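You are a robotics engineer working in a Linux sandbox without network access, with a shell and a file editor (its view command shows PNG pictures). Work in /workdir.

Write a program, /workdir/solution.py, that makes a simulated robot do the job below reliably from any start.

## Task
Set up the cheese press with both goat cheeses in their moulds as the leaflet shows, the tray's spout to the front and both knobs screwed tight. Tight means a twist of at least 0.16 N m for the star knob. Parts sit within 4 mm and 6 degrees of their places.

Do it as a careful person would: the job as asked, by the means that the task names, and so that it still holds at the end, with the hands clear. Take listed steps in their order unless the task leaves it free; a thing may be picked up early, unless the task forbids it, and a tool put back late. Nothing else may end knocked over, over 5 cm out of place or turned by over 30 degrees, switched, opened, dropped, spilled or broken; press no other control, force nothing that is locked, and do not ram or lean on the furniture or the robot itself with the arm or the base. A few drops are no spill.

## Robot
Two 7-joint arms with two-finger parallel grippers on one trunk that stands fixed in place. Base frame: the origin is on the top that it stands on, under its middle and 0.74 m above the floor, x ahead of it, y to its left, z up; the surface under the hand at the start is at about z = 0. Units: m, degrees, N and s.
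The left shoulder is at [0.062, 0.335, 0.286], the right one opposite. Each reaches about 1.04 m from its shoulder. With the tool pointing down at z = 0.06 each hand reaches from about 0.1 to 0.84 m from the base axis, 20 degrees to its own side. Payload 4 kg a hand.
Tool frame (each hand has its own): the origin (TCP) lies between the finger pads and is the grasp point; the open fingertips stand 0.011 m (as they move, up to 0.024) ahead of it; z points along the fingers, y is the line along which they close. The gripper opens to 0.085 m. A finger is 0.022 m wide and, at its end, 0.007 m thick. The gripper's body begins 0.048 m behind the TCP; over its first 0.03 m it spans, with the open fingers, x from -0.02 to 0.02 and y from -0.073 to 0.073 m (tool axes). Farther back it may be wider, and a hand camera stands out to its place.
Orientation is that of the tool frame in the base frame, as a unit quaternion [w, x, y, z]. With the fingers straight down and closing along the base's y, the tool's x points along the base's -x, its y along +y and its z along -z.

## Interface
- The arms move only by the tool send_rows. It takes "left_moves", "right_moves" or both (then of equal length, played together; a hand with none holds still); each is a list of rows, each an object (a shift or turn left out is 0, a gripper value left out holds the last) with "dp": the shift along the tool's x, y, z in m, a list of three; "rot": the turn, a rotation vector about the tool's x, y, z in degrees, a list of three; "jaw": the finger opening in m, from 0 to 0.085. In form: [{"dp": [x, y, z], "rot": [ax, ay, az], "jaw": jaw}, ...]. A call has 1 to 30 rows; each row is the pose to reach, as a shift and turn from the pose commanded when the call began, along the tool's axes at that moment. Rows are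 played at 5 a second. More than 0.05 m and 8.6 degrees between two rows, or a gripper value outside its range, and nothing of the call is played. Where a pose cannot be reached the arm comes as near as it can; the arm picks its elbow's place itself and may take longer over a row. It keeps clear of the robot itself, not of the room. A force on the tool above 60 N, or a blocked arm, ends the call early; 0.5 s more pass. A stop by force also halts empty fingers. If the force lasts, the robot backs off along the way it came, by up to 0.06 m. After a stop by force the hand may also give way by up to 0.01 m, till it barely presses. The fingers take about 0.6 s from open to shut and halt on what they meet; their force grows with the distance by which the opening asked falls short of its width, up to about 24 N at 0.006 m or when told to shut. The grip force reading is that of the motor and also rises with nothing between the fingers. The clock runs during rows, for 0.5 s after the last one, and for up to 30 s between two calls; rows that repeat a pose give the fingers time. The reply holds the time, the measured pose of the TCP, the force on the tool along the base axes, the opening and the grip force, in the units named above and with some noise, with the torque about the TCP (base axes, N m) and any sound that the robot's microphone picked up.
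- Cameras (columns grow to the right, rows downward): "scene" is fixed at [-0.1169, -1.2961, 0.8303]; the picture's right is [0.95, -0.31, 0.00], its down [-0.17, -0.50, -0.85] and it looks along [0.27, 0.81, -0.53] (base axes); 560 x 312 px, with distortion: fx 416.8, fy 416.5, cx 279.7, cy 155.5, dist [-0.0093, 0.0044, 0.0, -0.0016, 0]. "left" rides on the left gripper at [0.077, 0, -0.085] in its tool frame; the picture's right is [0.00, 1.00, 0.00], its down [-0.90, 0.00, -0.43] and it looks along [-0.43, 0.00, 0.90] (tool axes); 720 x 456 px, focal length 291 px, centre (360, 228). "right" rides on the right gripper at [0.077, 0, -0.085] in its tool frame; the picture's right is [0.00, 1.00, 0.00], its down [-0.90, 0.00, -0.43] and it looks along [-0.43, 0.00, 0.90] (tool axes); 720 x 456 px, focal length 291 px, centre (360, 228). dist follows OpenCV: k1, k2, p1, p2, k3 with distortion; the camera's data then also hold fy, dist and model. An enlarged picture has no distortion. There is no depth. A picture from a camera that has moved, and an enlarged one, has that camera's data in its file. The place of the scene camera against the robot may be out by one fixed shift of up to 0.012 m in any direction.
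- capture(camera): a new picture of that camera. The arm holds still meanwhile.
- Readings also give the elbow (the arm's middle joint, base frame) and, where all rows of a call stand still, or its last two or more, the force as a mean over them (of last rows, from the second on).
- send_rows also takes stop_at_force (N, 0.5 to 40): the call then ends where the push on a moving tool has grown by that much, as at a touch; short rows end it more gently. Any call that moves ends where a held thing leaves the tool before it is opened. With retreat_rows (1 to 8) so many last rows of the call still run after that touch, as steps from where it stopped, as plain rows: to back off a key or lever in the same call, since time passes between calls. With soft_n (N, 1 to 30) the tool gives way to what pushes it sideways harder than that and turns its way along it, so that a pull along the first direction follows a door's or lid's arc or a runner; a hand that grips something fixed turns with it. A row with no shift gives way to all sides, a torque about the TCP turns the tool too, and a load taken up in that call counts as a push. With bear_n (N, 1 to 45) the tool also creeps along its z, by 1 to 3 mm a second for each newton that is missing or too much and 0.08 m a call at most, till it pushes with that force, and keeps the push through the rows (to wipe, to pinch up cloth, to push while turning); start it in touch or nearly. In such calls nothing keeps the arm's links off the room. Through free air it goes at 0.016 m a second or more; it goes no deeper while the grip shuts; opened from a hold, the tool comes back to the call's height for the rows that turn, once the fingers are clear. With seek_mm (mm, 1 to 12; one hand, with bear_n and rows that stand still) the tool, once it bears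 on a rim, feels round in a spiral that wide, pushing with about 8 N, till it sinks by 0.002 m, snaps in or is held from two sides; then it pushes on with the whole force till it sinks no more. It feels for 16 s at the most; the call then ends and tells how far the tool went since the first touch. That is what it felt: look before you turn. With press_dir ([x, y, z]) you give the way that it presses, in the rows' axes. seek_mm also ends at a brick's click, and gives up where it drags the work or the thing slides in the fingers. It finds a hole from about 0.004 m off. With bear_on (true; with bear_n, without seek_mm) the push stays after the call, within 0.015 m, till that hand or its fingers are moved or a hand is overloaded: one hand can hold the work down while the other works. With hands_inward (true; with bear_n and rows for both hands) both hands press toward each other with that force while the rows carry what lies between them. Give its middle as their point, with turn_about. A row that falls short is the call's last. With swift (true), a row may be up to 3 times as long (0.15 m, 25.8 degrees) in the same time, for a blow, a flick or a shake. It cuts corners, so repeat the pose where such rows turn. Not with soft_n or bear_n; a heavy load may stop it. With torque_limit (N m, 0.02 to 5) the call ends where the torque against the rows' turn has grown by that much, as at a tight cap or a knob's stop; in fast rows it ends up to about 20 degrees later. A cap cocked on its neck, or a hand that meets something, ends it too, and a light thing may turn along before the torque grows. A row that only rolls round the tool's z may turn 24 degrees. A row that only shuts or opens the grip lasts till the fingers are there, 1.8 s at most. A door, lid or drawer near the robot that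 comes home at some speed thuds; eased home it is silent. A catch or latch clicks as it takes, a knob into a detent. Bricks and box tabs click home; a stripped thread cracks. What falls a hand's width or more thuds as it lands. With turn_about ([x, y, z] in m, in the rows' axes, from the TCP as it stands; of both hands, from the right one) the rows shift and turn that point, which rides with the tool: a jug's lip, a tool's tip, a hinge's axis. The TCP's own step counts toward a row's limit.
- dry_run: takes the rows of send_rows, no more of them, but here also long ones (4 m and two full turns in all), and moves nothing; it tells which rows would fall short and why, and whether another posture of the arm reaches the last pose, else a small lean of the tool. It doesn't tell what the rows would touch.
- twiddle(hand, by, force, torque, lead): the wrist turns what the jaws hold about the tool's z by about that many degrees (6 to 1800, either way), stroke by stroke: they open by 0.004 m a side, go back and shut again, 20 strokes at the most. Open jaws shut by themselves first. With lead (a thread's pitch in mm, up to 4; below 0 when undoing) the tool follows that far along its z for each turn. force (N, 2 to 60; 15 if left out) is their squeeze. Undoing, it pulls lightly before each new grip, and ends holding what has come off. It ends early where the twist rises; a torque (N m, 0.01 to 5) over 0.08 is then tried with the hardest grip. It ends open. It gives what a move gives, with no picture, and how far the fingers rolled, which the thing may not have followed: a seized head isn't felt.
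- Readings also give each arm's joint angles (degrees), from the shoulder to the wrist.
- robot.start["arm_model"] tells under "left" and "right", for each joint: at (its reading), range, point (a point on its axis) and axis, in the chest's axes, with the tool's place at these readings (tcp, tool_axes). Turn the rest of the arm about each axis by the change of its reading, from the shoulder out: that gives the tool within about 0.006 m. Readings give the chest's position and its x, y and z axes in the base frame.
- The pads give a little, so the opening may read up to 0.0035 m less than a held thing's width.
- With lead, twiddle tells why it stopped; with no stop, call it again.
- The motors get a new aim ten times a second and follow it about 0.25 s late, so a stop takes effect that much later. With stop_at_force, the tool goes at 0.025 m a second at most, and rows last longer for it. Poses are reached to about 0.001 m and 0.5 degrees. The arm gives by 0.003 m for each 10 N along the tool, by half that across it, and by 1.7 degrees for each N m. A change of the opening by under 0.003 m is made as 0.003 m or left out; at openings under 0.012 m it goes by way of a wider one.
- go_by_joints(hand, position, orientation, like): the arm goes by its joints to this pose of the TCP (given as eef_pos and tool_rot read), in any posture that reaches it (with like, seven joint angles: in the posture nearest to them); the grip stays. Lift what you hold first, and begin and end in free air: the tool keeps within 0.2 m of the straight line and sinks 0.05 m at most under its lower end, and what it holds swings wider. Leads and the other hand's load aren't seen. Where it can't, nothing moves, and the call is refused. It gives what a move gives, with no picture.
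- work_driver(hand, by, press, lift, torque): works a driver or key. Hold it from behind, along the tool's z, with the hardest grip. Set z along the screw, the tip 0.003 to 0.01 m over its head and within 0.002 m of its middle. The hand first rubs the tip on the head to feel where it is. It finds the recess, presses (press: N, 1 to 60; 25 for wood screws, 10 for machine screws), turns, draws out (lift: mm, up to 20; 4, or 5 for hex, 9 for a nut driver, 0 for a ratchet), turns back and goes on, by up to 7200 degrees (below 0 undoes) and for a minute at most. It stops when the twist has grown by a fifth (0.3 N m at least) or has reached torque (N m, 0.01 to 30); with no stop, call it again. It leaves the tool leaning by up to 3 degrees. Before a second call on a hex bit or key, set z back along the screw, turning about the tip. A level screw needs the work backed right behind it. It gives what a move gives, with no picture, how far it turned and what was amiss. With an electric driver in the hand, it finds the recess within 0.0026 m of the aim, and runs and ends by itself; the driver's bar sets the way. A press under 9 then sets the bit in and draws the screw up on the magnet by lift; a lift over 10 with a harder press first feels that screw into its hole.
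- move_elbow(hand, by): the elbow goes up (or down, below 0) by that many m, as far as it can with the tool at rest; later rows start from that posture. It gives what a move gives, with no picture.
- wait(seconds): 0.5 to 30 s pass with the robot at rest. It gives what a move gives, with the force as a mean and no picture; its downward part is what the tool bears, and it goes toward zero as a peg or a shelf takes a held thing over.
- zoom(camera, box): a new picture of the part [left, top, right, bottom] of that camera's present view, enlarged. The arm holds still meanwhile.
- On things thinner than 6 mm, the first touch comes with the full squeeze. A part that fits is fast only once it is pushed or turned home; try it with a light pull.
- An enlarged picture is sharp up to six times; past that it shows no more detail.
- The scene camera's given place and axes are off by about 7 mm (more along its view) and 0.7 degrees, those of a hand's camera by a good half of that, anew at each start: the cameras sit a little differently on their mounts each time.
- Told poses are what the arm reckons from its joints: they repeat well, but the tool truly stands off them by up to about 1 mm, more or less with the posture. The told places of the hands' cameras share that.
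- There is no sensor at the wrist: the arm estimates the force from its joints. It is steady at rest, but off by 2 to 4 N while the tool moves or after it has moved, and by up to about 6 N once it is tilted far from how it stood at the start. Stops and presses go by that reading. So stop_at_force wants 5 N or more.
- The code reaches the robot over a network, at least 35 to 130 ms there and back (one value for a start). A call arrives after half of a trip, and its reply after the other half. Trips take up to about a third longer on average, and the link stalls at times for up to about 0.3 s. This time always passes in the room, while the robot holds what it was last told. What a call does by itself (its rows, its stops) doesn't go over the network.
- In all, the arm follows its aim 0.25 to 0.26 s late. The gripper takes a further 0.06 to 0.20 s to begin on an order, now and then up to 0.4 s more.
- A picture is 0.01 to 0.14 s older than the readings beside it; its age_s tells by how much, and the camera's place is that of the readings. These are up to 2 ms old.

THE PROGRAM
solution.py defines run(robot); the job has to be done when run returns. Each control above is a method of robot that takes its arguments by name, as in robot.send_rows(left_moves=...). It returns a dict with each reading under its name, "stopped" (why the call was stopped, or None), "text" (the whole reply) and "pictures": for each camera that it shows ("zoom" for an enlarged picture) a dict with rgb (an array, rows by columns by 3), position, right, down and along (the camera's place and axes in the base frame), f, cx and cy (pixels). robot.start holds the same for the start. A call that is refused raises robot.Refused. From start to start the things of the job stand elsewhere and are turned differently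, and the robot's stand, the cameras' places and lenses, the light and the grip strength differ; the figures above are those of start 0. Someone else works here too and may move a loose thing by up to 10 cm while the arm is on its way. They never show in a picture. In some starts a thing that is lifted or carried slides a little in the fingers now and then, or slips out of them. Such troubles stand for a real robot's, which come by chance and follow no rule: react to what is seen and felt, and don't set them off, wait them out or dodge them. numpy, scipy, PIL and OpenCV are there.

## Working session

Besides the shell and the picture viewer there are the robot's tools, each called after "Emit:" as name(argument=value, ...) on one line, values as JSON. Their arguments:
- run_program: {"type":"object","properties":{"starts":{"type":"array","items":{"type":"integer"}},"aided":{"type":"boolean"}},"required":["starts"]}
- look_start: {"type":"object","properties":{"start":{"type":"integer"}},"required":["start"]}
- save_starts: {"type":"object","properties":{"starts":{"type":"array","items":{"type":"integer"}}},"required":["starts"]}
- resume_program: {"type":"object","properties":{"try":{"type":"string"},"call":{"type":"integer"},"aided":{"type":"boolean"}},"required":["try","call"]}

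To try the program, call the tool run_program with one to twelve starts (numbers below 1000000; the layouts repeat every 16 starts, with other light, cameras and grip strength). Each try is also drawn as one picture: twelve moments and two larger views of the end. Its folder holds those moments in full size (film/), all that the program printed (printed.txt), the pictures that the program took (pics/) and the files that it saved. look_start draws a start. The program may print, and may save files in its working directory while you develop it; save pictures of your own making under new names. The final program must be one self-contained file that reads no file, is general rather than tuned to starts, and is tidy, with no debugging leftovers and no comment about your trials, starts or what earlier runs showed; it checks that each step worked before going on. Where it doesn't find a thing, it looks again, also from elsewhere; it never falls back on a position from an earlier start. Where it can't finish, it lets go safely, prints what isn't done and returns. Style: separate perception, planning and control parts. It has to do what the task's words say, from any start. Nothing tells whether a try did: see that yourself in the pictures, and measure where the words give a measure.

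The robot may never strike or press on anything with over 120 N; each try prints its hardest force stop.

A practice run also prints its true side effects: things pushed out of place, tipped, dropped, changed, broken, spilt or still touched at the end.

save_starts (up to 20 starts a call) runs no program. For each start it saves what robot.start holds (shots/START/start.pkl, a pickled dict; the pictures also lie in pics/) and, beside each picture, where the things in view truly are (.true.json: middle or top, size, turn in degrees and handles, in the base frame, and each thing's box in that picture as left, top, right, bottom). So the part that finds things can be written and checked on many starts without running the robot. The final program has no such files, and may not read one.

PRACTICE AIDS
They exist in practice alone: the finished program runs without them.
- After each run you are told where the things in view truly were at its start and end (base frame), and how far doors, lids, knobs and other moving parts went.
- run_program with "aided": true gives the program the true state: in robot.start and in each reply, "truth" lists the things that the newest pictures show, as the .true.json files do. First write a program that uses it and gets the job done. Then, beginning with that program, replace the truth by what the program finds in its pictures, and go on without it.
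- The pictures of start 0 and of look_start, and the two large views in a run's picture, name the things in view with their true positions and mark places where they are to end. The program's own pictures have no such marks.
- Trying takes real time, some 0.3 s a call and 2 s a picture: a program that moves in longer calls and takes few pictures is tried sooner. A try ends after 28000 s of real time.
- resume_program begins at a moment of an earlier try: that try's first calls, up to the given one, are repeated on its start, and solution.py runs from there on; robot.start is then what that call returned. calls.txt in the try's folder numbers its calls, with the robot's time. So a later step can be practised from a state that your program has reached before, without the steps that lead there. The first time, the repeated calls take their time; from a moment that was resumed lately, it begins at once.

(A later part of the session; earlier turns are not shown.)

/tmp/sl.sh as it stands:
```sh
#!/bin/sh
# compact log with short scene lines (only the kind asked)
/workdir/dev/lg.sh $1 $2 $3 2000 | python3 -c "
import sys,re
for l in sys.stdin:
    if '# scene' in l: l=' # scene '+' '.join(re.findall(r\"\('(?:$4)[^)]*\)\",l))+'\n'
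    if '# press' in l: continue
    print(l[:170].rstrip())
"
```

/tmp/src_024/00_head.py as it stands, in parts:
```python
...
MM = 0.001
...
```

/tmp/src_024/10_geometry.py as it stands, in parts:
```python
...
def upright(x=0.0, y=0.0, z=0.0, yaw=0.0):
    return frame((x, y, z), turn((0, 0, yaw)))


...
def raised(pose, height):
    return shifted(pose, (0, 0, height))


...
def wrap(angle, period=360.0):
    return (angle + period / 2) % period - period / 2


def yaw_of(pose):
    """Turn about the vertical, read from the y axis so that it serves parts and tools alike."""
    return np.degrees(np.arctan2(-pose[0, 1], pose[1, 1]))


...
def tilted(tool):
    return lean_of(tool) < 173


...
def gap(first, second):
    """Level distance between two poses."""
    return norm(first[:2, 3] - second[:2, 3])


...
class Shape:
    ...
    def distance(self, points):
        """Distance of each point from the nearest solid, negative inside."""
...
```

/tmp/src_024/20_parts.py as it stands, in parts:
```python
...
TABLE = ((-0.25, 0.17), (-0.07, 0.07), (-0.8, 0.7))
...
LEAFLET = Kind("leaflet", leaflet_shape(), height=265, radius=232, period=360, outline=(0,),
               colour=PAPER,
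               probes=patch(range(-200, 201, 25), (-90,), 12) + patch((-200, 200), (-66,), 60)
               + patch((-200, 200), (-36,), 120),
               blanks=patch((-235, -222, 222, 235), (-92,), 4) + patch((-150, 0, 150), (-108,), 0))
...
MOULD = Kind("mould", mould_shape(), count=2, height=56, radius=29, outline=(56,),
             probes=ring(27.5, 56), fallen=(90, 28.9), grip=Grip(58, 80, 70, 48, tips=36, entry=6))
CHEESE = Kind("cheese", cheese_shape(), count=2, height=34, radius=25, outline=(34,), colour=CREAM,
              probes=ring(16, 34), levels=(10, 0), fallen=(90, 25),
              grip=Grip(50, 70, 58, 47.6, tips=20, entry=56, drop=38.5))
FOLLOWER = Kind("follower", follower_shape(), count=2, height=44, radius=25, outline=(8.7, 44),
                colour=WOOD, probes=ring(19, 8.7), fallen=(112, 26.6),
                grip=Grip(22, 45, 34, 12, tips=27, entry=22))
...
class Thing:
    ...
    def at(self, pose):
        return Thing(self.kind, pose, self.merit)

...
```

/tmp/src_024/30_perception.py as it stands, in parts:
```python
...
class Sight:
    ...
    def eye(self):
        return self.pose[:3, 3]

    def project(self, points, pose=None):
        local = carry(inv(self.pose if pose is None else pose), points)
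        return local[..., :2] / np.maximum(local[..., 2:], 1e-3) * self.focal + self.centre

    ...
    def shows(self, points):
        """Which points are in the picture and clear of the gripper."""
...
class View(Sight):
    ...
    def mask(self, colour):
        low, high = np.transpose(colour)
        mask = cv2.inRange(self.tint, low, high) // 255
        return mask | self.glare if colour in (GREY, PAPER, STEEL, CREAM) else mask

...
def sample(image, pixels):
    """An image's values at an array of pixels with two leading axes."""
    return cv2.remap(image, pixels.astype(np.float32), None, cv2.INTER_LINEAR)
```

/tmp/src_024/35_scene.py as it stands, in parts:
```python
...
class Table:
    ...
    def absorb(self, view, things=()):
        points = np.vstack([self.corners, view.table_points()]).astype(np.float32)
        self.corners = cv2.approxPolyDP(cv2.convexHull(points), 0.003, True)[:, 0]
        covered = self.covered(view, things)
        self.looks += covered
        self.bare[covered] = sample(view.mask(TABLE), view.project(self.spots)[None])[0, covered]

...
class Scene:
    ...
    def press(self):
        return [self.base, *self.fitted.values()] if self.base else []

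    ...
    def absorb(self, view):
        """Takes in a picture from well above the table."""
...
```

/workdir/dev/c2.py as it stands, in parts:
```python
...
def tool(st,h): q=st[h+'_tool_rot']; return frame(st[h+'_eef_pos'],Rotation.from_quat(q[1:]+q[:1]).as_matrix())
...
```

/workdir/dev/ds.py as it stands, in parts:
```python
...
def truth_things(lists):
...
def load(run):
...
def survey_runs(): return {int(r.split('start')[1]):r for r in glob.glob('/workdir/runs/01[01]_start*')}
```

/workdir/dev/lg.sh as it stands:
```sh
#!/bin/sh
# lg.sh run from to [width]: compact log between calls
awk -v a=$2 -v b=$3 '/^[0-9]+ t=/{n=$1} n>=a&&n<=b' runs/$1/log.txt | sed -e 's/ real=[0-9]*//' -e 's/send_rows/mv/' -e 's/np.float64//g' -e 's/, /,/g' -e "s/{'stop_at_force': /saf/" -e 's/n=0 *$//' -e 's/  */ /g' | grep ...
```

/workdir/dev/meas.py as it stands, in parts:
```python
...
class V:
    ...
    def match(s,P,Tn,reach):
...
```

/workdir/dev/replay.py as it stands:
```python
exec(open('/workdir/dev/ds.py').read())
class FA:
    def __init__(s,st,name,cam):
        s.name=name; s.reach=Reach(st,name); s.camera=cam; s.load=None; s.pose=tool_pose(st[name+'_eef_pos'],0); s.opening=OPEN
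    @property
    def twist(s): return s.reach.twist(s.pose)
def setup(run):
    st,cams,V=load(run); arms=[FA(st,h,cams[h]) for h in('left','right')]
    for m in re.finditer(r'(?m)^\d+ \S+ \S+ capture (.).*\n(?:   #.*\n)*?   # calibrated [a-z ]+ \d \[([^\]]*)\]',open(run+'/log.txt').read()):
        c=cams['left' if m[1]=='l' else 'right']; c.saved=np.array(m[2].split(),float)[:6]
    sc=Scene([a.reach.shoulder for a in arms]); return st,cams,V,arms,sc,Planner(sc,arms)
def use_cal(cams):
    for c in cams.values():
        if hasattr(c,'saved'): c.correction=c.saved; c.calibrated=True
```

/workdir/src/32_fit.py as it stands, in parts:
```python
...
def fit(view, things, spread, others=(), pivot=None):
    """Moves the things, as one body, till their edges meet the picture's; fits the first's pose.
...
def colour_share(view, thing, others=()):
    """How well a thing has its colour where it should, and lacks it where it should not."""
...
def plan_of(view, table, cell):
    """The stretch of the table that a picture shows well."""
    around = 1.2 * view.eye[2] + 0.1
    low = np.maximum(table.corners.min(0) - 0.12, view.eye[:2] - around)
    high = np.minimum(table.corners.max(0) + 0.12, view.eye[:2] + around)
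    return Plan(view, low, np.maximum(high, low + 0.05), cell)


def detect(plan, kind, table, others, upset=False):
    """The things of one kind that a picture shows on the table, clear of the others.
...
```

```bash
cd /workdir; /tmp/sl.sh 024_start24 228 262 'beam'; grep -n "SETBACK" runs/024_start24/log.txt; cat dev/t4.py
```

```text
228 t=331.1 capture l
 # held follower [0.75,0.75,0.75] 0.73 0.83 [-0.27 0.28 -0.13] [ 0.03 -0.45 -0. ]
230 t=337.4 mv l n=26 p=[361.6,98.6,227.2] F=[-0.5,0.0,-0.5] T=0.1 w=0.022 g=34.5 j=[29,15,-10,105,3,60,4]
231 t=337.4 capture l
 # held follower [0.55,0.54,0.55] 0.73 0.83 [-0.26 -0.06 -0.04] [ 0.11 -0.39 0. ]
 # measure mould 0.74 0.53 1.0 [ 0.6 0.2 -0.2] [-0. -0. 0.]
232 t=339.0 mv l n=2 p=[361.7,98.7,227.2] F=[-1.5,0.7,-1.5] T=0.11 w=0.022 g=34.8 j=[28,15,-10,105,2,60,4]
233 t=340.6 mv l n=5 p=[360.7,99.5,154.8] F=[0.6,-1.1,0.8] T=0.16 w=0.022 g=35.4 j=[30,21,-10,113,5,46,2]
234 t=340.6 capture l
 # held follower [0.68,0.68,0.68] 0.73 0.83 [ 0.31 -0.06 -0.27] [0.09 0.11 0. ]
 # measure mould 0.62 0.46 1.0 [0.4 0.4 0.1] [ 0.1 -0. -0. ]
235 t=342.1 mv l n=2 p=[361.6,98.8,151.7] F=[-0.9,1.3,0.9] T=0.13 w=0.022 g=35.1 j=[29,21,-10,113,4,46,3]
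236 t=344.7 mv l n=10 saf6} p=[361.5,98.5,126.3] F=[-1.2,-0.7,1.4] T=0.08 w=0.022 g=34.9 j=[30,24,-9,115,6,41,1] stopped in row 10 (left hand): the force on the tool chan
 # insert follower True 0.4 [ 0.1 -0.3]
237 t=346.1 mv l n=2 p=[361.5,98.5,126.2] F=[-1.3,-0.7,0.5] T=0.08 w=0.0346 g=0.1 j=[30,24,-9,115,6,41,1]
238 t=347.6 mv l n=4 p=[361.1,97.9,189.0] F=[-0.2,-1.2,-1.3] T=-0.12 w=0.0346 g=0.0 j=[29,18,-10,109,4,52,3]
239 t=347.6 capture l
 # measure follower 0.66 0.51 1.0 [-1.2 0.3 -0. ] [0.3 0.7 0. ]
240 t=350.3 move_elbow r n=0 {'by': 0.3} p=[105.4,-585.1,420.7] F=[-0.8,2.2,2.0] T=0.25 w=0.0853 g=0.0 j=[-15,-15,48,94,11,96,-17] right hand out of reach,approached as f
241 t=353.8 go_by_joints r n=0 {'position': [0.1054,-0.5851,0.4207],'orientation': [0.0,0.764,-0.645,0.001],'like': [-79.9995400805523,-15.1,0.0,93.7,0.0,96.4,-0.34525025
243 t=358.6 mv l n=20 p=[285.5,458.8,420.4] F=[0.2,-0.4,-2.0] T=0.11 w=0.0346 g=0.2 j=[-4,-8,21,93,3,95,-5]
244 t=358.6 dry_run r n=9 right hand would fall short: row 9 (row 9: the arm would meet the robot's body; short by 0.043 m and 0.0 degrees; no clear posture reaches the l
 # no way right True [127. 202. 191.] 154
245 t=358.6 dry_run r n=9 right hand would fall short: row 9 (row 9: the arm would meet the robot's body; short by 0.043 m and 0.0 degrees; no clear posture reaches the l
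 # no way right True [127. 202. 191.] -26
246 t=358.6 dry_run r n=9 right hand would fall short: row 9 (row 9: the arm would meet the robot's body; short by 0.043 m and 0.0 degrees; no clear posture reaches the l
 # no way right True [127. 202. 191.] 154
247 t=358.6 dry_run r n=9 right hand would fall short: row 9 (row 9: the arm would meet the robot's body; short by 0.043 m and 0.0 degrees; no clear posture reaches the l
 # no way right True [127. 202. 191.] -26
248 t=358.6 dry_run r n=9 right hand would fall short: row 9 (row 9: the arm would meet the robot's body; short by 0.043 m and 0.0 degrees; no clear posture reaches the l
 # no way right True [127. 202. 191.] 154
249 t=358.6 dry_run r n=9 right hand would fall short: row 9 (row 9: the arm would meet the robot's body; short by 0.043 m and 0.0 degrees; no clear posture reaches the l
 # no way right True [127. 202. 191.] -26
250 t=358.6 dry_run r n=9 right hand would fall short: row 9 (row 9: the arm would meet the robot's body; short by 0.043 m and 0.0 degrees; no clear posture reaches the l
 # no way right True [127. 202. 191.] 154
251 t=358.6 dry_run r n=9 right hand would fall short: row 9 (row 9: the arm would meet the robot's body; short by 0.043 m and 0.0 degrees; no clear posture reaches the l
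 # no way right True [127. 202. 191.] -26
252 t=358.6 dry_run r n=9 right hand would fall short: row 9 (row 9: the arm would meet the robot's body; short by 0.043 m and 0.0 degrees; no clear posture reaches the l
 # no way right True [127. 202. 191.] 154
253 t=358.6 dry_run r n=9 right hand would fall short: row 9 (row 9: the arm would meet the robot's body; short by 0.043 m and 0.0 degrees; no clear posture reaches the l
 # no way right True [127. 202. 191.] -26
254 t=358.6 dry_run r n=9 right hand would fall short: row 9 (row 9: the arm would meet the robot's body; short by 0.043 m and 0.0 degrees; no clear posture reaches the l
 # no way right True [127. 202. 191.] 154
255 t=358.6 dry_run r n=9 right hand would fall short: row 9 (row 9: the arm would meet the robot's body; short by 0.043 m and 0.0 degrees; no clear posture reaches the l
 # no way right True [127. 202. 191.] -26
 # SETBACK no beam was found within reach
256 t=358.6 dry_run r n=9 right hand would fall short: row 9 (row 9: the arm would meet the robot's body; short by 0.043 m and 0.0 degrees; no clear posture reaches the l
 # no way right True [127. 202. 191.] 154
257 t=358.6 dry_run r n=9 right hand would fall short: row 9 (row 9: the arm would meet the robot's body; short by 0.043 m and 0.0 degrees; no clear posture reaches the l
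 # no way right True [127. 202. 191.] -26
258 t=358.6 dry_run r n=9 right hand would fall short: row 9 (row 9: the arm would meet the robot's body; short by 0.043 m and 0.0 degrees; no clear posture reaches the l
 # no way right True [127. 202. 191.] 154
259 t=358.6 dry_run r n=9 right hand would fall short: row 9 (row 9: the arm would meet the robot's body; short by 0.043 m and 0.0 degrees; no clear posture reaches the l
 # no way right True [127. 202. 191.] -26
260 t=358.6 dry_run r n=9 right hand would fall short: row 9 (row 9: the arm would meet the robot's body; short by 0.043 m and 0.0 degrees; no clear posture reaches the l
 # no way right True [127. 202. 191.] 154
261 t=358.6 dry_run r n=9 right hand would fall short: row 9 (row 9: the arm would meet the robot's body; short by 0.043 m and 0.0 degrees; no clear posture reaches the l
 # no way right True [127. 202. 191.] -26
262 t=358.6 dry_run r n=9 right hand would fall short: row 9 (row 9: the arm would meet the robot's body; short by 0.043 m and 0.0 degrees; no clear posture reaches the l
 # no way right True [127. 202. 191.] 154
101:   # SETBACK the drain plate is no longer there
393:   # SETBACK no beam was found within reach
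418:   # SETBACK no beam was found within reach
443:   # SETBACK no beam was found within reach
468:   # SETBACK no beam was found within reach
exec(open('/workdir/dev/ds.py').read())
def _dbg(*a): pass
class FA:
    def __init__(s,st,name,cam):
        s.name=name; s.reach=Reach(st,name); s.camera=cam; s.load=None; s.pose=tool_pose(st[name+'_eef_pos'],0); s.opening=OPEN
    @property
    def twist(s): return s.reach.twist(s.pose)
ims=[]
for s,run in sorted(survey_runs().items()):
    if len(sys.argv)>1 and str(s) not in sys.argv[1:]: continue
    st,cams,V=load(run); TT=truth_things([v.st.get('truth') for v in V.values()]+[json.load(open(f'/workdir/shots/{s}/pics/000_scene.true.json'))['things']])
    arms=[FA(st,h,cams[h]) for h in('left','right')]
    sc=Scene([a.reach.shoulder for a in arms]); P=Planner(sc,arms); t0=time.time()
    for t in TT:
        if t.kind is BASE: sc.base=t
        elif t.kind is LEAFLET: sc.leaflet=t
        else: sc.loose.append(t)
    for v in V.values(): sc.table.absorb(v,sc.fixtures+sc.press)
    im=np.full((450,560,3),255,np.uint8); X=lambda p:(int(280-p[1]*300),int(340-p[0]*300))
    cv2.polylines(im,[np.array([X(p) for p in sc.table.corners])],True,(255,0,0))
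    for p,b in zip(sc.table.spots,sc.table.bare):
        if b: cv2.circle(im,X(p),1,(255,200,200),-1)
    for t in sc.things():
        for p in carry(t.pose,t.kind.shape.points): cv2.circle(im,X(p),0,(0,0,0))
    for p in [a.reach.shoulder for a in arms]+[(0,0)]: cv2.circle(im,X(p),15,(0,128,0),1)
    out=[]
    fl=P.base_lookouts(); out.append(f'face{len(fl)}')
    for a in arms: out.append(a.name[0]+'cal'+str(int(P.calibration_poses(a,sc.base) is not None))); a.camera.calibrated=True
    def go(a,goal):
        legs=P.route(a,goal)
        if not legs: out.append('NOROUTE'); a.pose=goal; return
        pk=next((q for q in P.parkings(a,legs[1][::3])[:6] if P.route(P.other(a),q) or out.append("nopark")),None)
        o=P.other(a)
        if pk is not None: o.pose=pk; cv2.circle(im,X(pk[:2,3]),4,(255,0,255),1); cv2.line(im,X(pk[:2,3]),X(o.reach.shoulder),(255,0,255))
        g=min(arm_gap(a.reach,p,o.reach,o.pose) for p in legs[1])
        if g<.2: out.append(f'gap{g:.2f}')
        if a.load: cv2.polylines(im,[np.array([X(p[:2,3]) for p in legs[1]])],False,(0,0,255) if a.name=='right' else (0,160,0))
        z=max(p[2,3] for p in legs[1])
        if a.load and z>.27: out.append(f'z{z:.2f}')
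        a.pose=goal
    for kind in PARTS:
        n=0
        while sc.free_seats(kind) and n<5:
            n+=1; pk=P.picks(kind)
            if not pk: out.append('NOPICK '+kind.name); i=sc.free_seats(kind)[0]; sc.fitted[kind,i]=Thing(kind,sc.seat(kind,i)); continue
            p=pk[0]; a=p.arm; go(a,overhead(a.reach,p.pose,bulk(OPEN))); a.pose=p.pose; sc.take_up(p.thing); a.load=p.thing.at(inv(p.hold))
            pl=P.seatings(a,kind,p.hold) or P.asides(a,kind,p.hold)
            if not pl: out.append('NOPLACE '+kind.name); a.load=None; continue
            c,i,pose=pl[0]; h=overhead(a.reach,pose,bulk(OPEN,a.load)) if i is None else P.sighting(a,pose); go(a,h); out.append("~%d"%(gap(h,pose)*100)) if gap(h,pose)>.01 else 0; a.pose=overhead(a.reach,pose,bulk(OPEN,a.load))
            out.append(f"{kind.name.split()[-1][:2]}:{a.name[0]}{p.cost:.1f}"+(f'/t{180-lean_of(p.pose):.0f}' if lean_of(p.pose)<179 else '')+('>aside' if i is None else ''))
            if i is None: sc.loose.append(Thing(kind,levelled(pose@a.load.pose,0))); cv2.circle(im,X(pose[:2,3]),6,(0,128,255),2)
            else: sc.fitted[kind,i]=Thing(kind,levelled(pose@a.load.pose,sc.seat(kind,i)[2,3]))
            a.load=None
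    print(s,f'{time.time()-t0:.0f}s',' '.join(out)); cv2.putText(im,str(s),(5,20),0,.7,(0,0,0)); ims.append(im)
mont(ims,'/workdir/dev/a.png',4)
```

```bash
cd /workdir; /tmp/sl.sh 024_start24 0 240 'beam' | grep scene | uniq -c; /tmp/sl.sh 020_start8 0 400 'beam' 2>/dev/null| grep scene | uniq -c;  /tmp/sl.sh 017_start8 0 400 'beam' | grep scene | uniq -c; sed -n '/^244 /p' runs/024_start24/log.txt; ls runs | grep start8; tail -30 runs/024_start24/printed.txt
```

```text
      2  # scene
      1  # scene ('beam',171,274,64,0.94)
     16  # scene ('beam',163,272,63,0.88)
      2  # scene
      1  # scene ('beam',164,266,63,0.94)
     18  # scene ('beam',171,268,63,0.9)
      1  # scene ('beam',168,273,63,0.92)
      1  # scene ('beam',121,131,90,0.92)
      2  # scene
      2  # scene
      1  # scene ('beam',164,266,63,0.94)
     13  # scene ('beam',171,268,63,0.9)
      1  # scene ('beam',162,279,63,0.89)
      1  # scene ('beam',167,273,63,0.89)
244 t=358.6 real=1404 dry_run r n=9  right hand would fall short: row 9 (row 9: the arm would meet the robot's body; short by 0.043 m and 0.0 degrees; no clear posture reaches the last pose from here; it does with the tool turned by [6.0, 12.0, 6.0] degrees about the base axes)
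010_start8
016_start8
017_start8
020_start8
Not done (no beam was found within reach): beam not fitted, knob not fitted, knob not fitted, knobs not tight.
setbacks: ['69:drain plate is no longer there', '255:no beam was found within reach', '267:no beam was found within reach', '279:no beam was found within reach', '291:no beam was found within reach']
```

View /workdir/runs/024_start24/film.png

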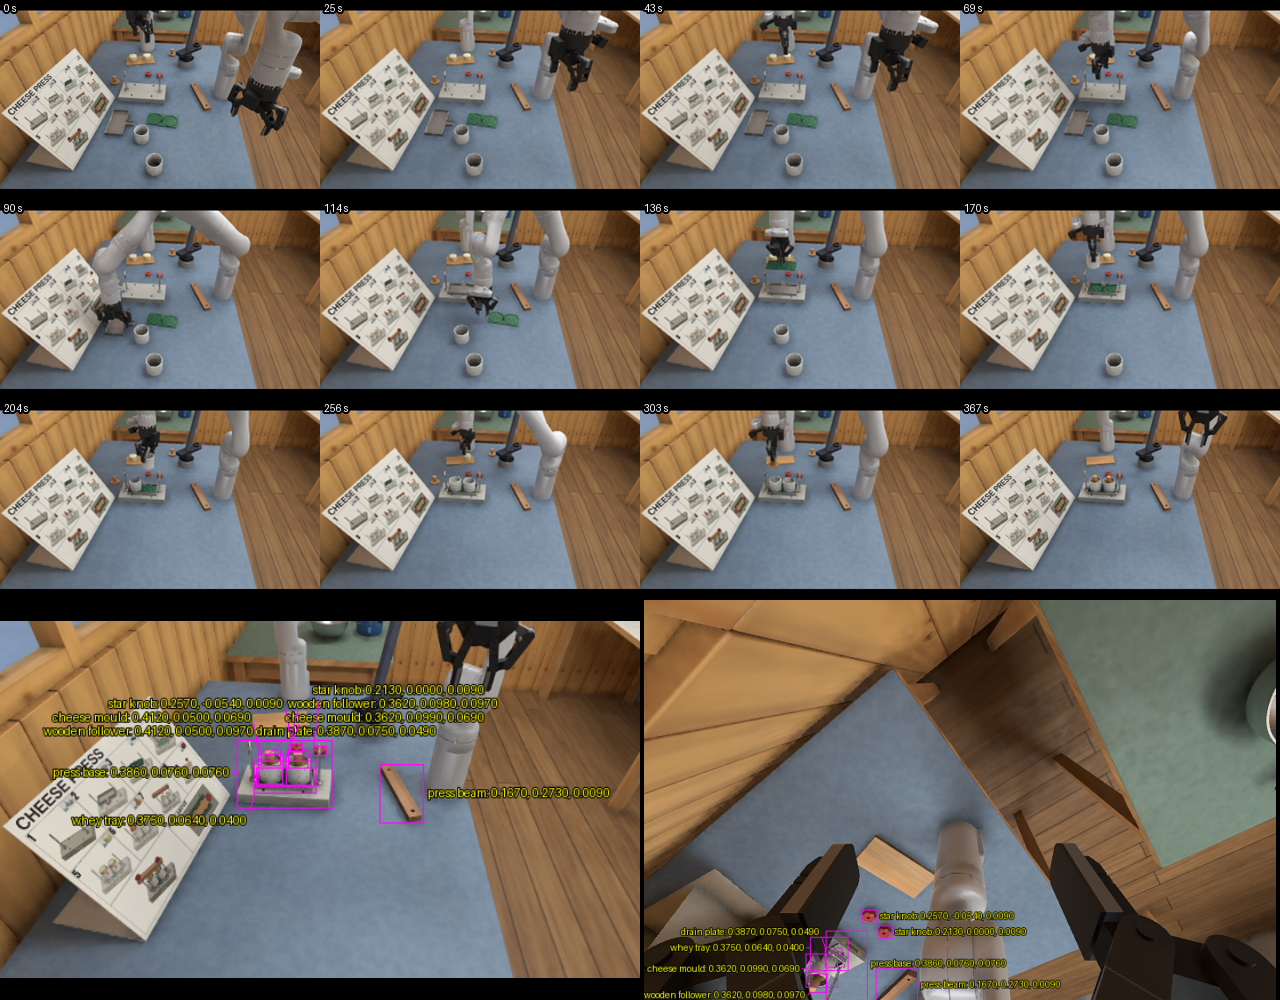

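```bash
cd /workdir; grep -h "# labels" runs/0[12][0-9]_*/log.txt | awk '{print $4,$5,$6,$7}' | sort -k2 -n | awk '{printf "%s | ", $0} NR%6==0{print ""}'; echo; cat > /tmp/leaf.py <<'E'
exec(open('/workdir/dev/replay.py').read())
def _dbg(*a): pass
from multiprocessing import Pool
def one(run):
    s=int(run.split('start')[1])%16
    st,cams,V,arms,sc,P=setup(run)
    L=[t for f in glob.glob(f'/workdir/shots/{s}/pics/*.true.json') for t in json.load(open(f))['things'] if t['name']=='leaflet']
    if not L: return run,None,[]
    T=truth_things([L])[0]; out=[]
    for k in (-1,0): sc.table.absorb(V[k])
    for k in sorted(V)[:14]:
        v=V[k]; sc.table.absorb(v)
        for t in detect(plan_of(v,sc.table,0.006),LEAFLET,sc.table,[sc.robot]):
            out.append((k,round(float(t.merit),2),int(gap(t.pose,T.pose)/MM),int(wrap(yaw_of(t.pose)-yaw_of(T.pose))),t.pose))
    return run,T.pose,out
runs=sorted(glob.glob('/workdir/runs/024_*')+glob.glob('/workdir/runs/020_*')+glob.glob('/workdir/runs/017_*'))
with Pool(6) as p: R=p.map(one,runs)
pickle.dump(R,open('/tmp/leaf.pkl','wb'))
for run,T,out in R: print(run[-11:],[o[:4] for o in out])
E
nproc; time python3 /tmp/leaf.py 2>&1 | sed 's/, /,/g' | cut -c1-260
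```

```text
-0.06 -0.04 -0.02 0.53 | -0.08 -0.04 -0.03 0.54 | -0.11 -0.03 -0.01 0.53 | -0.11 -0.03 -0.01 0.53 | -0.05 -0.02 0.01 0.41 | -0.08 -0.02 0.01 0.48 | 
-0.08 -0.02 0.01 0.49 | -0.1 -0.02 0.0 0.53 | -0.01 -0.01 -0.0 0.38 | -0.01 -0.01 0.0 0.23 | -0.02 -0.01 0.0 0.26 | -0.02 -0.01 0.0 0.26 | 
-0.02 -0.01 0.0 0.31 | -0.02 -0.01 0.0 0.41 | -0.02 -0.01 0.01 0.26 | -0.02 -0.01 0.03 0.5 | -0.03 -0.01 -0.0 0.26 | -0.03 -0.01 -0.0 0.41 | 
-0.03 -0.01 -0.0 0.41 | -0.03 -0.01 0.03 0.39 | -0.04 -0.01 0.02 0.39 | -0.0 0.0 0.01 0.34 | -0.0 0.0 0.01 0.34 | -0.0 0.0 0.01 0.36 | 
-0.01 -0.0 0.0 0.3 | -0.01 -0.0 0.0 0.3 | -0.01 -0.0 0.0 0.36 | -0.01 -0.0 0.0 0.36 | -0.01 -0.0 0.0 0.36 | -0.01 -0.0 0.01 0.29 | 
-0.01 -0.0 0.01 0.3 | -0.01 0.0 0.0 0.36 | -0.01 0.0 0.01 0.3 | -0.01 0.0 0.02 0.3 | -0.01 0.0 0.02 0.34 | -0.02 -0.0 0.01 0.38 | 
-0.02 0.0 0.02 0.25 | -0.02 0.0 0.02 0.34 | -0.03 -0.0 0.02 0.35 | -0.03 -0.0 0.02 0.36 | -0.03 -0.0 0.02 0.36 | -0.0 0.01 0.02 0.34 | 
-0.0 0.01 0.04 0.33 | -0.02 0.01 0.02 0.34 | 0.01 0.01 0.02 0.35 | 0.01 0.02 0.02 0.34 | 0.03 0.04 0.06 0.36 | 0.0 0.06 0.23 0.37 | 
-0.01 0.07 0.25 0.39 | -0.02 0.08 0.27 0.38 | -0.01 0.09 0.27 0.38 | -0.01 0.09 0.28 0.38 | -0.02 0.09 0.27 0.38 | 0.16 0.2 0.23 0.22 | 
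0.18 0.25 0.27 0.25 | 0.19 0.25 0.26 0.23 | 0.19 0.26 0.29 0.3 | 0.19 0.27 0.29 0.29 | 0.24 0.27 0.3 0.35 | 0.19 0.28 0.29 0.29 | 
0.21 0.28 0.29 0.3 | 0.22 0.28 0.3 0.25 | 0.22 0.28 0.3 0.25 | 0.22 0.28 0.3 0.25 | 0.22 0.28 0.33 0.28 | 0.24 0.28 0.32 0.28 | 
0.24 0.28 0.32 0.28 | 0.24 0.28 0.32 0.28 | 0.24 0.28 0.32 0.28 | 0.2 0.29 0.3 0.3 | 0.24 0.29 0.32 0.32 | 0.25 0.29 0.31 0.33 | 
0.21 0.3 0.31 0.33 | 0.24 0.3 0.32 0.32 | 0.25 0.3 0.32 0.32 | 0.27 0.3 0.35 0.42 | 0.16 0.31 0.35 0.42 | 0.2 0.31 0.32 0.33 | 
0.24 0.31 0.33 0.32 | 0.25 0.31 0.35 0.44 | 0.26 0.31 0.37 0.44 | 0.27 0.31 0.34 0.42 | 0.17 0.32 0.36 0.41 | 0.2 0.32 0.33 0.32 | 
0.21 0.32 0.33 0.32 | 0.21 0.32 0.33 0.33 | 0.22 0.32 0.34 0.33 | 0.22 0.32 0.34 0.33 | 0.22 0.32 0.34 0.33 | 0.22 0.32 0.34 0.33 | 
0.24 0.32 0.36 0.28 | 0.26 0.32 0.37 0.44 | 0.27 0.32 0.36 0.33 | 0.29 0.32 0.35 0.32 | 0.29 0.32 0.36 0.42 | 0.3 0.32 0.35 0.32 | 
0.3 0.32 0.37 0.3 | 0.28 0.33 0.38 0.31 | 0.29 0.33 0.37 0.43 | 0.3 0.33 0.38 0.42 | 0.22 0.34 0.35 0.29 | 0.24 0.34 0.36 0.28 | 
0.26 0.34 0.38 0.3 | 0.26 0.34 0.38 0.3 | 0.26 0.34 0.38 0.3 | 0.26 0.34 0.38 0.3 | 0.27 0.34 0.37 0.27 | 0.27 0.34 0.38 0.31 | 
0.28 0.34 0.37 0.29 | 0.29 0.34 0.39 0.31 | 0.24 0.35 0.37 0.32 | 0.25 0.35 0.37 0.32 | 0.25 0.35 0.38 0.32 | 0.26 0.35 0.37 0.27 | 
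0.27 0.35 0.37 0.27 | 0.27 0.35 0.38 0.26 | 0.24 0.36 0.38 0.26 | 0.26 0.36 0.38 0.29 | 0.26 0.36 0.38 0.34 | 0.27 0.36 0.38 0.26 | 
0.29 0.36 0.39 0.31 | 0.31 0.36 0.4 0.3 | 0.31 0.36 0.4 0.3 | 0.31 0.36 0.4 0.3 | 0.34 0.39 0.44 0.35 | 0.36 0.39 0.44 0.35 | 
0.36 0.39 0.44 0.35 | 0.34 0.4 0.44 0.35 | 
2
/017_start0 [(-1,0.63,10,0),(0,0.42,52,0),(8,0.55,46,0),(8,0.36,496,-6),(11,0.44,473,174),(14,0.41,484,174),(17,0.51,3,0),(17,0.44,490,174),(26,0.44,411,174),(28,0.44,5,0)]
/017_start1 []
017_start10 [(-1,0.53,64,0),(-1,0.37,427,-95),(0,0.44,64,0),(10,0.61,30,0),(13,0.45,373,84),(18,0.58,2,0),(18,0.43,404,-95),(22,0.47,108,103),(32,0.42,205,0),(38,0.46,199,0),(41,0.44,534,-96)]
017_start13 [(-1,0.57,6,0),(0,0.31,401,10),(10,0.59,27,0),(16,0.43,460,10),(26,0.41,498,-169),(26,0.32,135,0),(45,0.31,143,122)]
/017_start3 [(-1,0.56,8,0),(0,0.43,110,0),(10,0.45,300,-12),(18,0.4,492,167),(21,0.42,444,167),(21,0.36,56,138),(27,0.4,430,-11),(27,0.34,198,0),(29,0.46,11,0),(29,0.31,351,168),(36,0.44,20,0),(38,0.53,100,0),(46,0.51,92,0)]
/017_start4 [(-1,0.64,4,0),(-1,0.4,569,-92),(-1,0.36,198,-179),(0,0.54,26,122),(9,0.56,9,0),(14,0.39,444,87),(16,0.38,528,-92),(28,0.47,14,0),(30,0.54,36,0),(39,0.42,592,-92)]
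/017_start7 [(-1,0.65,10,0),(0,0.55,15,129),(10,0.46,12,0),(13,0.43,507,162),(16,0.45,501,162),(21,0.42,559,-17),(23,0.52,61,115),(27,0.41,447,162),(30,0.66,7,0),(32,0.44,177,0),(40,0.45,183,0)]
/017_start8 [(0,0.4,66,0),(0,0.37,393,96),(6,0.32,367,96),(14,0.38,269,96),(18,0.48,11,0),(22,0.6,15,0),(33,0.36,289,95)]
/020_start1 []
020_start11 []
020_start12 [(-1,0.47,6,0),(0,0.55,13,0),(13,0.43,547,159),(16,0.45,512,159),(19,0.33,78,129),(23,0.33,510,159),(25,0.4,8,0),(33,0.39,567,160),(33,0.37,30,122)]
020_start14 [(-1,0.64,7,0),(-1,0.32,199,-179),(0,0.51,10,127),(10,0.56,9,0),(13,0.43,519,6),(17,0.33,510,5),(19,0.37,32,120),(19,0.35,556,-174),(30,0.36,463,-173)]
020_start15 [(-1,0.64,5,0),(0,0.47,27,0),(15,0.54,2,0),(18,0.41,499,-173),(28,0.41,436,-173),(30,0.46,3,0),(40,0.38,42,124),(42,0.38,74,113)]
/020_start2 [(-1,0.65,7,0),(0,0.66,11,0),(13,0.45,415,109),(16,0.44,405,110),(19,0.46,121,0),(21,0.41,335,-70),(25,0.48,5,0),(32,0.44,164,0),(34,0.58,5,0),(36,0.31,418,109)]
/020_start3 [(-1,0.56,8,0),(0,0.43,110,0),(10,0.45,298,-12),(18,0.42,476,167),(21,0.34,159,0),(23,0.4,365,168),(33,0.42,438,-11),(33,0.33,183,0),(35,0.39,497,168),(35,0.39,93,98)]
/020_start4 [(-1,0.64,4,0),(-1,0.4,569,-92),(-1,0.36,198,-179),(0,0.54,26,122),(10,0.56,25,0),(13,0.32,537,-92),(15,0.42,434,87),(17,0.42,512,-92),(28,0.41,11,0),(39,0.47,13,0),(41,0.58,47,0)]
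/020_start5 [(-1,0.64,7,0),(0,0.63,14,0),(13,0.56,5,0),(16,0.43,429,-174),(24,0.31,157,0),(28,0.38,395,-174),(30,0.59,8,0),(42,0.41,12,0)]
/020_start6 []
/020_start8 [(0,0.4,66,0),(0,0.37,393,96),(6,0.31,367,96),(14,0.37,444,-83),(16,0.43,319,-83),(18,0.45,26,0),(25,0.4,262,96),(27,0.4,376,-83),(29,0.5,96,110),(33,0.61,22,0)]
/020_start9 [(-1,0.64,5,0),(0,0.59,10,0),(12,0.3,357,0),(19,0.47,448,-179),(24,0.38,433,-179),(29,0.45,397,-178),(34,0.39,122,0),(38,0.31,422,-179),(40,0.59,11,0),(40,0.39,307,0),(47,0.38,428,0),(49,0.51,6,0),(49,0.44,444,-179)]
024_start16 [(-1,0.65,4,0),(0,0.42,45,119),(10,0.55,20,0),(10,0.3,495,-5),(13,0.44,510,173),(22,0.41,413,173),(24,0.55,6,0),(31,0.3,499,-5),(33,0.42,62,112),(33,0.42,491,174),(37,0.41,405,174)]
024_start17 []
024_start20 [(-1,0.64,5,0),(0,0.56,26,122),(7,0.56,17,0),(12,0.42,432,87),(23,0.43,12,0),(34,0.47,8,0)]
024_start21 [(-1,0.62,11,0),(0,0.57,12,0),(15,0.47,444,-174),(18,0.45,464,-174),(21,0.31,152,0),(25,0.41,386,-174),(27,0.6,7,0),(33,0.34,418,5),(33,0.32,172,0),(35,0.44,467,-174),(35,0.3,15,-2)]
024_start22 []
024_start23 [(-1,0.65,10,0),(0,0.52,6,131),(16,0.44,554,162),(19,0.45,558,162),(22,0.44,552,162),(25,0.41,482,162),(28,0.44,561,162),(31,0.44,557,162),(34,0.44,457,162),(37,0.43,558,162)]
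024_start24 [(0,0.59,7,0),(0,0.35,183,179),(6,0.31,328,97),(19,0.4,451,-83),(25,0.4,39,0),(37,0.4,266,96),(39,0.46,327,-82),(41,0.55,9,0),(45,0.57,3,0)]
024_start26 [(-1,0.64,5,0),(0,0.6,5,0),(5,0.32,392,83),(14,0.42,332,84),(17,0.43,323,83),(22,0.61,4,0),(22,0.35,404,-95),(26,0.41,96,104),(35,0.57,6,0)]
024_start27 []
024_start28 [(-1,0.55,0,0),(0,0.43,24,0),(16,0.44,456,159),(21,0.42,378,-20),(25,0.4,367,-20),(27,0.39,392,159),(31,0.36,49,125),(40,0.37,48,127)]
024_start29 [(-1,0.55,8,0),(0,0.44,67,0),(0,0.34,321,10),(15,0.42,344,11),(18,0.42,304,10),(23,0.44,4,0),(27,0.42,329,11),(34,0.58,6,0),(34,0.4,502,-169)]
024_start30 [(-1,0.64,10,0),(0,0.46,43,0),(10,0.56,46,0),(13,0.39,428,6),(17,0.31,516,5),(19,0.38,35,121),(31,0.41,414,-173)]
real	1m42.520s
user	3m15.047s
sys	0m5.678s
```

```bash
cd /workdir; cat > /tmp/leaf2.py <<'E'
exec(open('/workdir/dev/replay.py').read())
def _dbg(*a): pass
from multiprocessing import Pool
TL={}
for s,run in survey_runs().items():
    L=[t for f in sorted(glob.glob(run+'/pics/*.pkl')) for t in (pickle.load(open(f,'rb')).get('truth') or []) if t['name']=='leaflet']
    L+=[t for f in glob.glob(f'/workdir/shots/{s}/pics/*.true.json') for t in json.load(open(f))['things'] if t['name']=='leaflet']
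    if L: TL[s]=truth_things([L])[0].pose
pickle.dump(TL,open('/tmp/TL.pkl','wb'))
print({s:(*(p[:2,3]/MM).round().astype(int).tolist(),round(yaw_of(p))) for s,p in sorted(TL.items())})
air=np.array(list(product(np.arange(-0.18,1.0,0.03),np.arange(-1.1,1.1,0.03),(0.02,0.08,0.14))))
def one(run):
    s=int(run.split('start')[1])%16
    st,cams,V,arms,sc,P=setup(run); T=TL.get(s,np.eye(4)); out=[]; cands=[]
    for k in (-1,0): sc.table.absorb(V[k])
    empty=np.zeros(len(air),bool); hist=[]
    def emp(t): return empty[t.distance(air)<-0.005].mean()
    for k in sorted(V)[:14]:
        v=V[k]; sc.table.absorb(v)
        sh=v.shows(air); m=cv2.erode(v.mask(TABLE),np.ones((9,9)))
        empty[sh]|=sample(m,v.project(air[sh])[None])[0]>0
        for t in detect(plan_of(v,sc.table,0.006),LEAFLET,sc.table,[sc.robot]):
            cands.append(t); out.append((k,round(float(t.merit),2),int(gap(t.pose,T)/MM),round(float(emp(t)),2)))
    return run,[o+(round(float(emp(t)),2),) for o,t in zip(out,cands)],round(float(emp(Thing(LEAFLET,T))),2)
runs=sorted(glob.glob('/workdir/runs/024_*')+glob.glob('/workdir/runs/020_start[168]')+glob.glob('/workdir/runs/020_start11')+glob.glob('/workdir/runs/017_start1'))
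with Pool(2) as p: R=p.map(one,runs)
for run,out,e in R: print(run[-11:],e,out)
E
time python3 /tmp/leaf2.py 2>&1 | sed -e 's/, /,/g' -e 's/0\./\./g' | cut -c1-330
```

```text
{0: (612,147,-87),2: (653,132,-94),3: (684,160,-81),4: (632,174,-90),5: (684,118,-92),7: (600,183,-93),8: (736,63,-141),9: (668,140,-90),10: (697,161,-86),12: (690,186,-97),13: (688,174,-82),14: (628,155,-94),15: (665,220,-93)}
/017_start1 .38 [(-1,.43,850,.0,.0),(-1,.34,355,.32,.82),(7,.32,344,.76,.81),(14,.39,497,.73,.75),(25,.3,467,.75,.75),(31,.37,459,.77,.77)]
/020_start1 .53 [(-1,.43,850,.0,.0),(-1,.34,355,.32,.81),(8,.34,344,.76,.8),(15,.42,497,.73,.76),(28,.34,348,.77,.77),(30,.49,829,.0,.01),(30,.4,305,.73,.74),(32,.45,489,.65,.71),(41,.35,463,.76,.76)]
020_start11 .41 [(-1,.35,553,.04,.73),(0,.35,472,.55,.81),(3,.56,872,.0,.0),(6,.3,486,.65,.81),(12,.44,852,.0,.02),(14,.41,594,.47,.59),(18,.47,884,.01,.06),(26,.56,868,.0,.01),(30,.42,772,.21,.21),(37,.38,543,.71,.71)]
/020_start6 .52 [(-1,.43,766,.0,.04),(6,.36,740,.13,.15),(11,.32,370,.77,.78),(13,.48,812,.0,.0),(13,.42,467,.72,.77),(29,.38,472,.76,.76),(31,.45,803,.0,.0),(34,.35,318,.79,.79),(34,.31,632,.45,.45)]
/020_start8 .0 [(0,.4,66,.02,.09),(0,.37,393,.45,.78),(6,.31,367,.59,.77),(14,.37,444,.68,.76),(16,.43,319,.67,.71),(18,.45,26,.01,.02),(25,.4,262,.5,.51),(27,.4,376,.77,.78),(29,.5,96,.02,.02),(33,.61,22,.0,.0)]
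024_start16 .0 [(-1,.65,4,.0,.0),(0,.42,45,.07,.1),(10,.55,20,.0,.0),(10,.3,495,.73,.76),(13,.44,510,.67,.82),(22,.41,413,.76,.77),(24,.55,6,.0,.0),(31,.3,499,.76,.76),(33,.42,62,.11,.11),(33,.42,491,.77,.77),(37,.41,405,.76,.76)]
024_start17 .61 [(0,.39,772,.05,.15),(4,.41,843,.0,.0),(4,.33,353,.67,.82),(11,.44,418,.75,.79),(14,.37,494,.71,.76),(17,.42,419,.76,.79),(20,.38,481,.72,.76),(23,.44,415,.77,.8),(26,.38,495,.71,.76),(29,.44,415,.77,.8),(32,.35,374,.79,.82),(41,.5,860,.0,.0)]
024_start20 .0 [(-1,.64,5,.0,.0),(0,.56,26,.06,.09),(7,.56,17,.0,.0),(12,.42,432,.62,.63),(23,.43,12,.0,.0),(34,.47,8,.0,.0)]
024_start21 .0 [(-1,.62,11,.0,.0),(0,.57,12,.0,.0),(15,.47,444,.66,.84),(18,.45,464,.7,.86),(21,.31,152,.3,.31),(25,.41,386,.75,.76),(27,.6,7,.0,.0),(33,.34,418,.77,.77),(33,.32,172,.3,.3),(35,.44,467,.79,.79),(35,.3,15,.0,.0)]
024_start22 .47 [(-1,.43,769,.0,.11),(0,.39,774,.04,.09),(4,.58,835,.0,.0),(4,.37,485,.56,.75),(15,.43,392,.77,.85),(19,.44,432,.74,.81),(24,.42,334,.8,.87),(30,.36,441,.73,.76),(33,.39,497,.65,.72),(36,.41,797,.1,.1),(40,.42,779,.22,.22),(55,.38,483,.75,.75)]
024_start23 .0 [(-1,.65,10,.0,.0),(0,.52,6,.11,.15),(16,.44,554,.51,.51),(19,.45,558,.5,.5),(22,.44,552,.5,.5),(25,.41,482,.48,.48),(28,.44,561,.51,.51),(31,.44,557,.49,.49),(34,.44,457,.48,.48),(37,.43,558,.49,.49)]
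024_start24 .0 [(0,.59,7,.0,.0),(0,.35,183,.23,.78),(6,.31,328,.52,.69),(19,.4,451,.68,.72),(25,.4,39,.06,.06),(37,.4,266,.45,.45),(39,.46,327,.71,.72),(41,.55,9,.0,.0),(45,.57,3,.0,.0)]
024_start26 .0 [(-1,.64,5,.0,.0),(0,.6,5,.0,.0),(5,.32,392,.54,.77),(14,.42,332,.55,.71),(17,.43,323,.48,.64),(22,.61,4,.0,.0),(22,.35,404,.54,.54),(26,.41,96,.1,.1),(35,.57,6,.0,.0)]
024_start27 .37 [(-1,.36,549,.26,.7),(0,.33,471,.61,.8),(3,.55,887,.0,.0),(9,.46,481,.67,.84),(19,.41,850,.01,.02),(19,.34,470,.68,.79),(21,.42,583,.49,.58),(25,.51,882,.02,.06),(35,.41,498,.76,.77),(41,.38,857,.03,.04),(45,.46,872,.03,.04),(56,.38,518,.78,.78)]
024_start28 .0 [(-1,.55,0,.0,.0),(0,.43,24,.01,.01),(16,.44,456,.68,.84),(21,.42,378,.69,.73),(25,.4,367,.69,.72),(27,.39,392,.77,.8),(31,.36,49,.24,.24),(40,.37,48,.25,.25)]
024_start29 .0 [(-1,.55,8,.0,.0),(0,.44,67,.0,.07),(0,.34,321,.48,.78),(15,.42,344,.61,.78),(18,.42,304,.56,.75),(23,.44,4,.0,.0),(27,.42,329,.66,.79),(34,.58,6,.0,.0),(34,.4,502,.77,.79)]
024_start30 .0 [(-1,.64,10,.0,.0),(0,.46,43,.01,.03),(10,.56,46,.01,.03),(13,.39,428,.81,.83),(17,.31,516,.83,.83),(19,.38,35,.15,.15),(31,.41,414,.8,.81)]
real	1m13.707s
user	2m11.409s
sys	0m2.337s
```

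```bash
cd /workdir; cat > /tmp/neg.py <<'E'
exec(open('/workdir/dev/replay.py').read())
def _dbg(*a): pass
from multiprocessing import Pool
def one(run):
    st,cams,V,arms,sc,P=setup(run); use_cal(cams); L=open(run+'/log.txt').read(); out=[]
    for m in re.finditer(r'(?m)^(\d+) \S+ \S+ capture .*\n(?:   # press.*\n)   # measure (mould|cheese|follower) ',L):
        v=V[int(m[1])]
        if v.tool[2,3]>0.215 or tilted(v.tool): continue
        r=fit(v,[Thing(MOULD,upright(*v.tool[:2,3],0.041))],(3,3,.3,.1,.1,.01))
        if r.support<0.5: continue
        mo=Thing(MOULD,r.pose)
        for kind,z in ((CHEESE,0),(FOLLOWER,0.034)):
            t=Thing(kind,raised(mo.pose,z)); q=fit(v,[t],(2,2,1,.66,.66,.01),[mo])
            out.append((kind.name,m[2],round(q.support,2),round(colour_share(v,t.at(q.pose),[mo]),2),run[-11:],int(m[1])))
    return out
runs=sorted(glob.glob('/workdir/runs/024_*')+glob.glob('/workdir/runs/020_*')+glob.glob('/workdir/runs/017_*'))
with Pool(2) as p: R=sum(p.map(one,runs),[])
for kind in ('cheese','follower'):
    for stage in ('mould','cheese','follower'):
        a=np.array([r[2:4] for r in R if r[:2]==(kind,stage)]); print(kind,'after',stage,len(a),'support',np.percentile(a[:,0],[0,5,50,95,100]),'colour',np.percentile(a[:,1],[0,5,50,95,100]))
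print(sorted([r for r in R if r[:2]==('cheese','mould')],key=lambda r:-r[3])[:6])
print(sorted([r for r in R if r[:2]==('cheese','cheese')],key=lambda r:r[3])[:6])
E
time python3 /tmp/neg.py 2>&1 | sed 's/np.float..//g' | cut -c1-500
```

```text
cheese after mould 61 support [0.16 0.19 0.34 0.49 0.52] colour [0. 0. 0. 0. 0.]
cheese after cheese 60 support [0.27 0.46 0.63 0.74 0.81] colour [0.75 0.95 1.   1.   1.  ]
cheese after follower 55 support [0.12 0.17 0.32 0.45 0.46] colour [0.   0.   0.   0.12 0.12]
follower after mould 61 support [0.07 0.09 0.17 0.23 0.24] colour [0. 0. 0. 0. 0.]
follower after cheese 60 support [0.17 0.2  0.28 0.34 0.35] colour [0. 0. 0. 0. 0.]
follower after follower 55 support [0.39 0.46 0.55 0.64 0.67] colour [0.75 0.87 1.   1.   1.  ]
[('cheese', 'mould', (0.38), (0.0), '/017_start0', 109), ('cheese', 'mould', (0.41), (0.0), '/017_start0', 135), ('cheese', 'mould', (0.41), (0.0), '/017_start1', 91), ('cheese', 'mould', (0.23), (0.0), '/017_start1', 117), ('cheese', 'mould', (0.49), (0.0), '017_start10', 108), ('cheese', 'mould', (0.19), (0.0), '017_start10', 131)]
[('cheese', 'cheese', (0.27), (0.75), '024_start17', 244), ('cheese', 'cheese', (0.53), (0.9), '017_start13', 164), ('cheese', 'cheese', (0.74), (0.9), '024_start22', 179), ('cheese', 'cheese', (0.41), (0.95), '/020_start6', 183), ('cheese', 'cheese', (0.56), (0.96), '017_start13', 190), ('cheese', 'cheese', (0.58), (0.98), '/020_start1', 194)]
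real	0m59.488s
user	1m41.896s
sys	0m4.934s
```

```bash
cd /workdir; python3 - <<'E'
import glob,re,collections,numpy as np
H=collections.defaultdict(list);S=collections.defaultdict(list);P=[];C=[]
for f in sorted(glob.glob('/workdir/runs/0[12][0-9]_*/log.txt')):
    run=f.split('/')[-2]
    if int(run[:3])<17: continue
    n=0
    for l in open(f):
        m=re.match(r'(\d+) t=',l)
        if m: n=int(m[1])
        l=l.replace('np.float64','').replace('np.float32','').replace('(','').replace(')','')
        m=re.match(r'   # held ([a-z ]+) \[([^\]]*)\] ([\d.]+) ([\d.]+)',l)
        if m: H[m[1]].append((max(map(float,m[2].split(','))),float(m[4]),run,n))
        m=re.match(r'   # settle ([a-z ]+) ([\d.]+)',l)
        if m: S[m[1]].append((float(m[2]),run,n))
        m=re.match(r'   # press ([\d.]+) ([\d.]+) ([\d.inf]+)',l)
        if m and float(m[2])>0.12: P.append((float(m[1]),float(m[2]),run,n))
for k,v in H.items():
    a=np.array([x[:2] for x in v]); print('held',k,len(v),np.percentile(a[:,0],[0,2,10,50]).round(2),np.percentile(a[:,1],[0,2,10,50]).round(2),sorted(v)[:4])
for k,v in S.items(): print('settle',k,len(v),np.percentile([x[0] for x in v],[0,10,50]).round(2),sorted(v)[:3])
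print('press',len(P),np.percentile([x[0] for x in P],[0,1,5,50]),sorted(P)[:14])
E
grep -h "# calibrated" runs/02[04]*/log.txt | awk '{print $NF}' | sort -n | tail -5
```

```text
held tray 98 [0.61 0.62 0.67 0.71] [0.83 0.83 1.   1.  ] [(0.61, 1.0, '020_start14', 49), (0.62, 1.0, '017_start7', 46), (0.62, 1.0, '024_start28', 59), (0.64, 1.0, '024_start17', 104)]
held drain plate 108 [0.59 0.61 0.63 0.68] [0.9 0.9 0.9 0.9] [(0.59, 0.9, '024_start16', 81), (0.6, 0.9, '020_start9', 92), (0.61, 0.9, '024_start16', 84), (0.61, 0.92, '020_start12', 98)]
held mould 225 [0.56 0.59 0.62 0.67] [0.   0.12 0.71 1.  ] [(0.56, 1.0, '024_start16', 128), (0.56, 1.0, '024_start16', 131), (0.57, 0.09, '023_start13', 52), (0.58, 1.0, '024_start26', 110)]
held cheese 200 [0.53 0.59 0.63 0.69] [0.   0.38 0.91 1.  ] [(0.53, 1.0, '020_start9', 165), (0.56, 1.0, '024_start16', 152), (0.57, 1.0, '024_start22', 169), (0.58, 1.0, '020_start9', 191)]
held follower 201 [0.49 0.53 0.58 0.66] [0.   0.7  0.83 0.89] [(0.49, 1.0, '023_start6', 204), (0.51, 0.83, '017_start13', 244), (0.52, 1.0, '024_start16', 202), (0.52, 1.0, '024_start16', 227)]
held beam 91 [0.75 0.76 0.79 0.84] [0.73 0.85 0.92 1.  ] [(0.75, 0.99, '020_start14', 306), (0.76, 0.92, '024_start29', 280), (0.76, 1.0, '020_start9', 273), (0.77, 1.0, '020_start14', 309)]
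held knob 188 [0.54 0.57 0.66 0.75] [0.5  0.75 0.88 1.  ] [(0.54, 1.0, '024_start16', 307), (0.54, 1.0, '024_start16', 310), (0.54, 1.0, '024_start16', 313), (0.57, 1.0, '024_start16', 286)]
settle tray 33 [0.69 0.73 0.77] [(0.69, '020_start14', 41), (0.72, '024_start20', 36), (0.73, '020_start2', 45)]
settle drain plate 36 [0.64 0.67 0.71] [(0.64, '024_start26', 74), (0.66, '020_start12', 71), (0.66, '020_start12', 89)]
settle mould 92 [0.43 0.6  0.7 ] [(0.43, '023_start13', 46), (0.54, '021_start9', 109), (0.55, '021_start9', 59)]
settle cheese 76 [0.41 0.6  0.67] [(0.41, '023_start5', 122), (0.56, '024_start17', 225), (0.58, '020_start3', 148)]
settle follower 79 [0.55 0.66 0.75] [(0.55, '023_start6', 196), (0.58, '023_start0', 162), (0.59, '023_start7', 169)]
settle beam 31 [0.85 0.87 0.9 ] [(0.85, '020_start14', 274), (0.86, '020_start14', 295), (0.86, '020_start9', 255)]
settle knob 71 [0.63 0.8  0.87] [(0.63, '022_start2', 187), (0.64, '022_start5', 197), (0.64, '023_start5', 220)]
press 1513 [0.19   0.4012 0.57   0.71  ] [(0.19, 1.0, '020_start9', 40), (0.19, 1.0, '024_start16', 24), (0.2, 0.88, '024_start22', 40), (0.21, 0.67, '024_start30', 23), (0.22, 0.97, '022_start5', 29), (0.24, 0.49, '024_start29', 27), (0.24, 0.97, '023_start5', 31), (0.25, 1.0, '020_start15', 30), (0.26, 0.82, '023_start0', 29), (0.32, 1.0, '017_start0', 28), (0.33, 0.95, '024_start20', 16), (0.38, 0.96, '017_start3', 33), (0.38, 0.96, '017_start8', 18), (0.38, 0.96, '021_start5', 29)]
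0.32225705963329543
0.3232054969736141
0.3285948196379798
0.33026995365785045
0.3364141677704324
```

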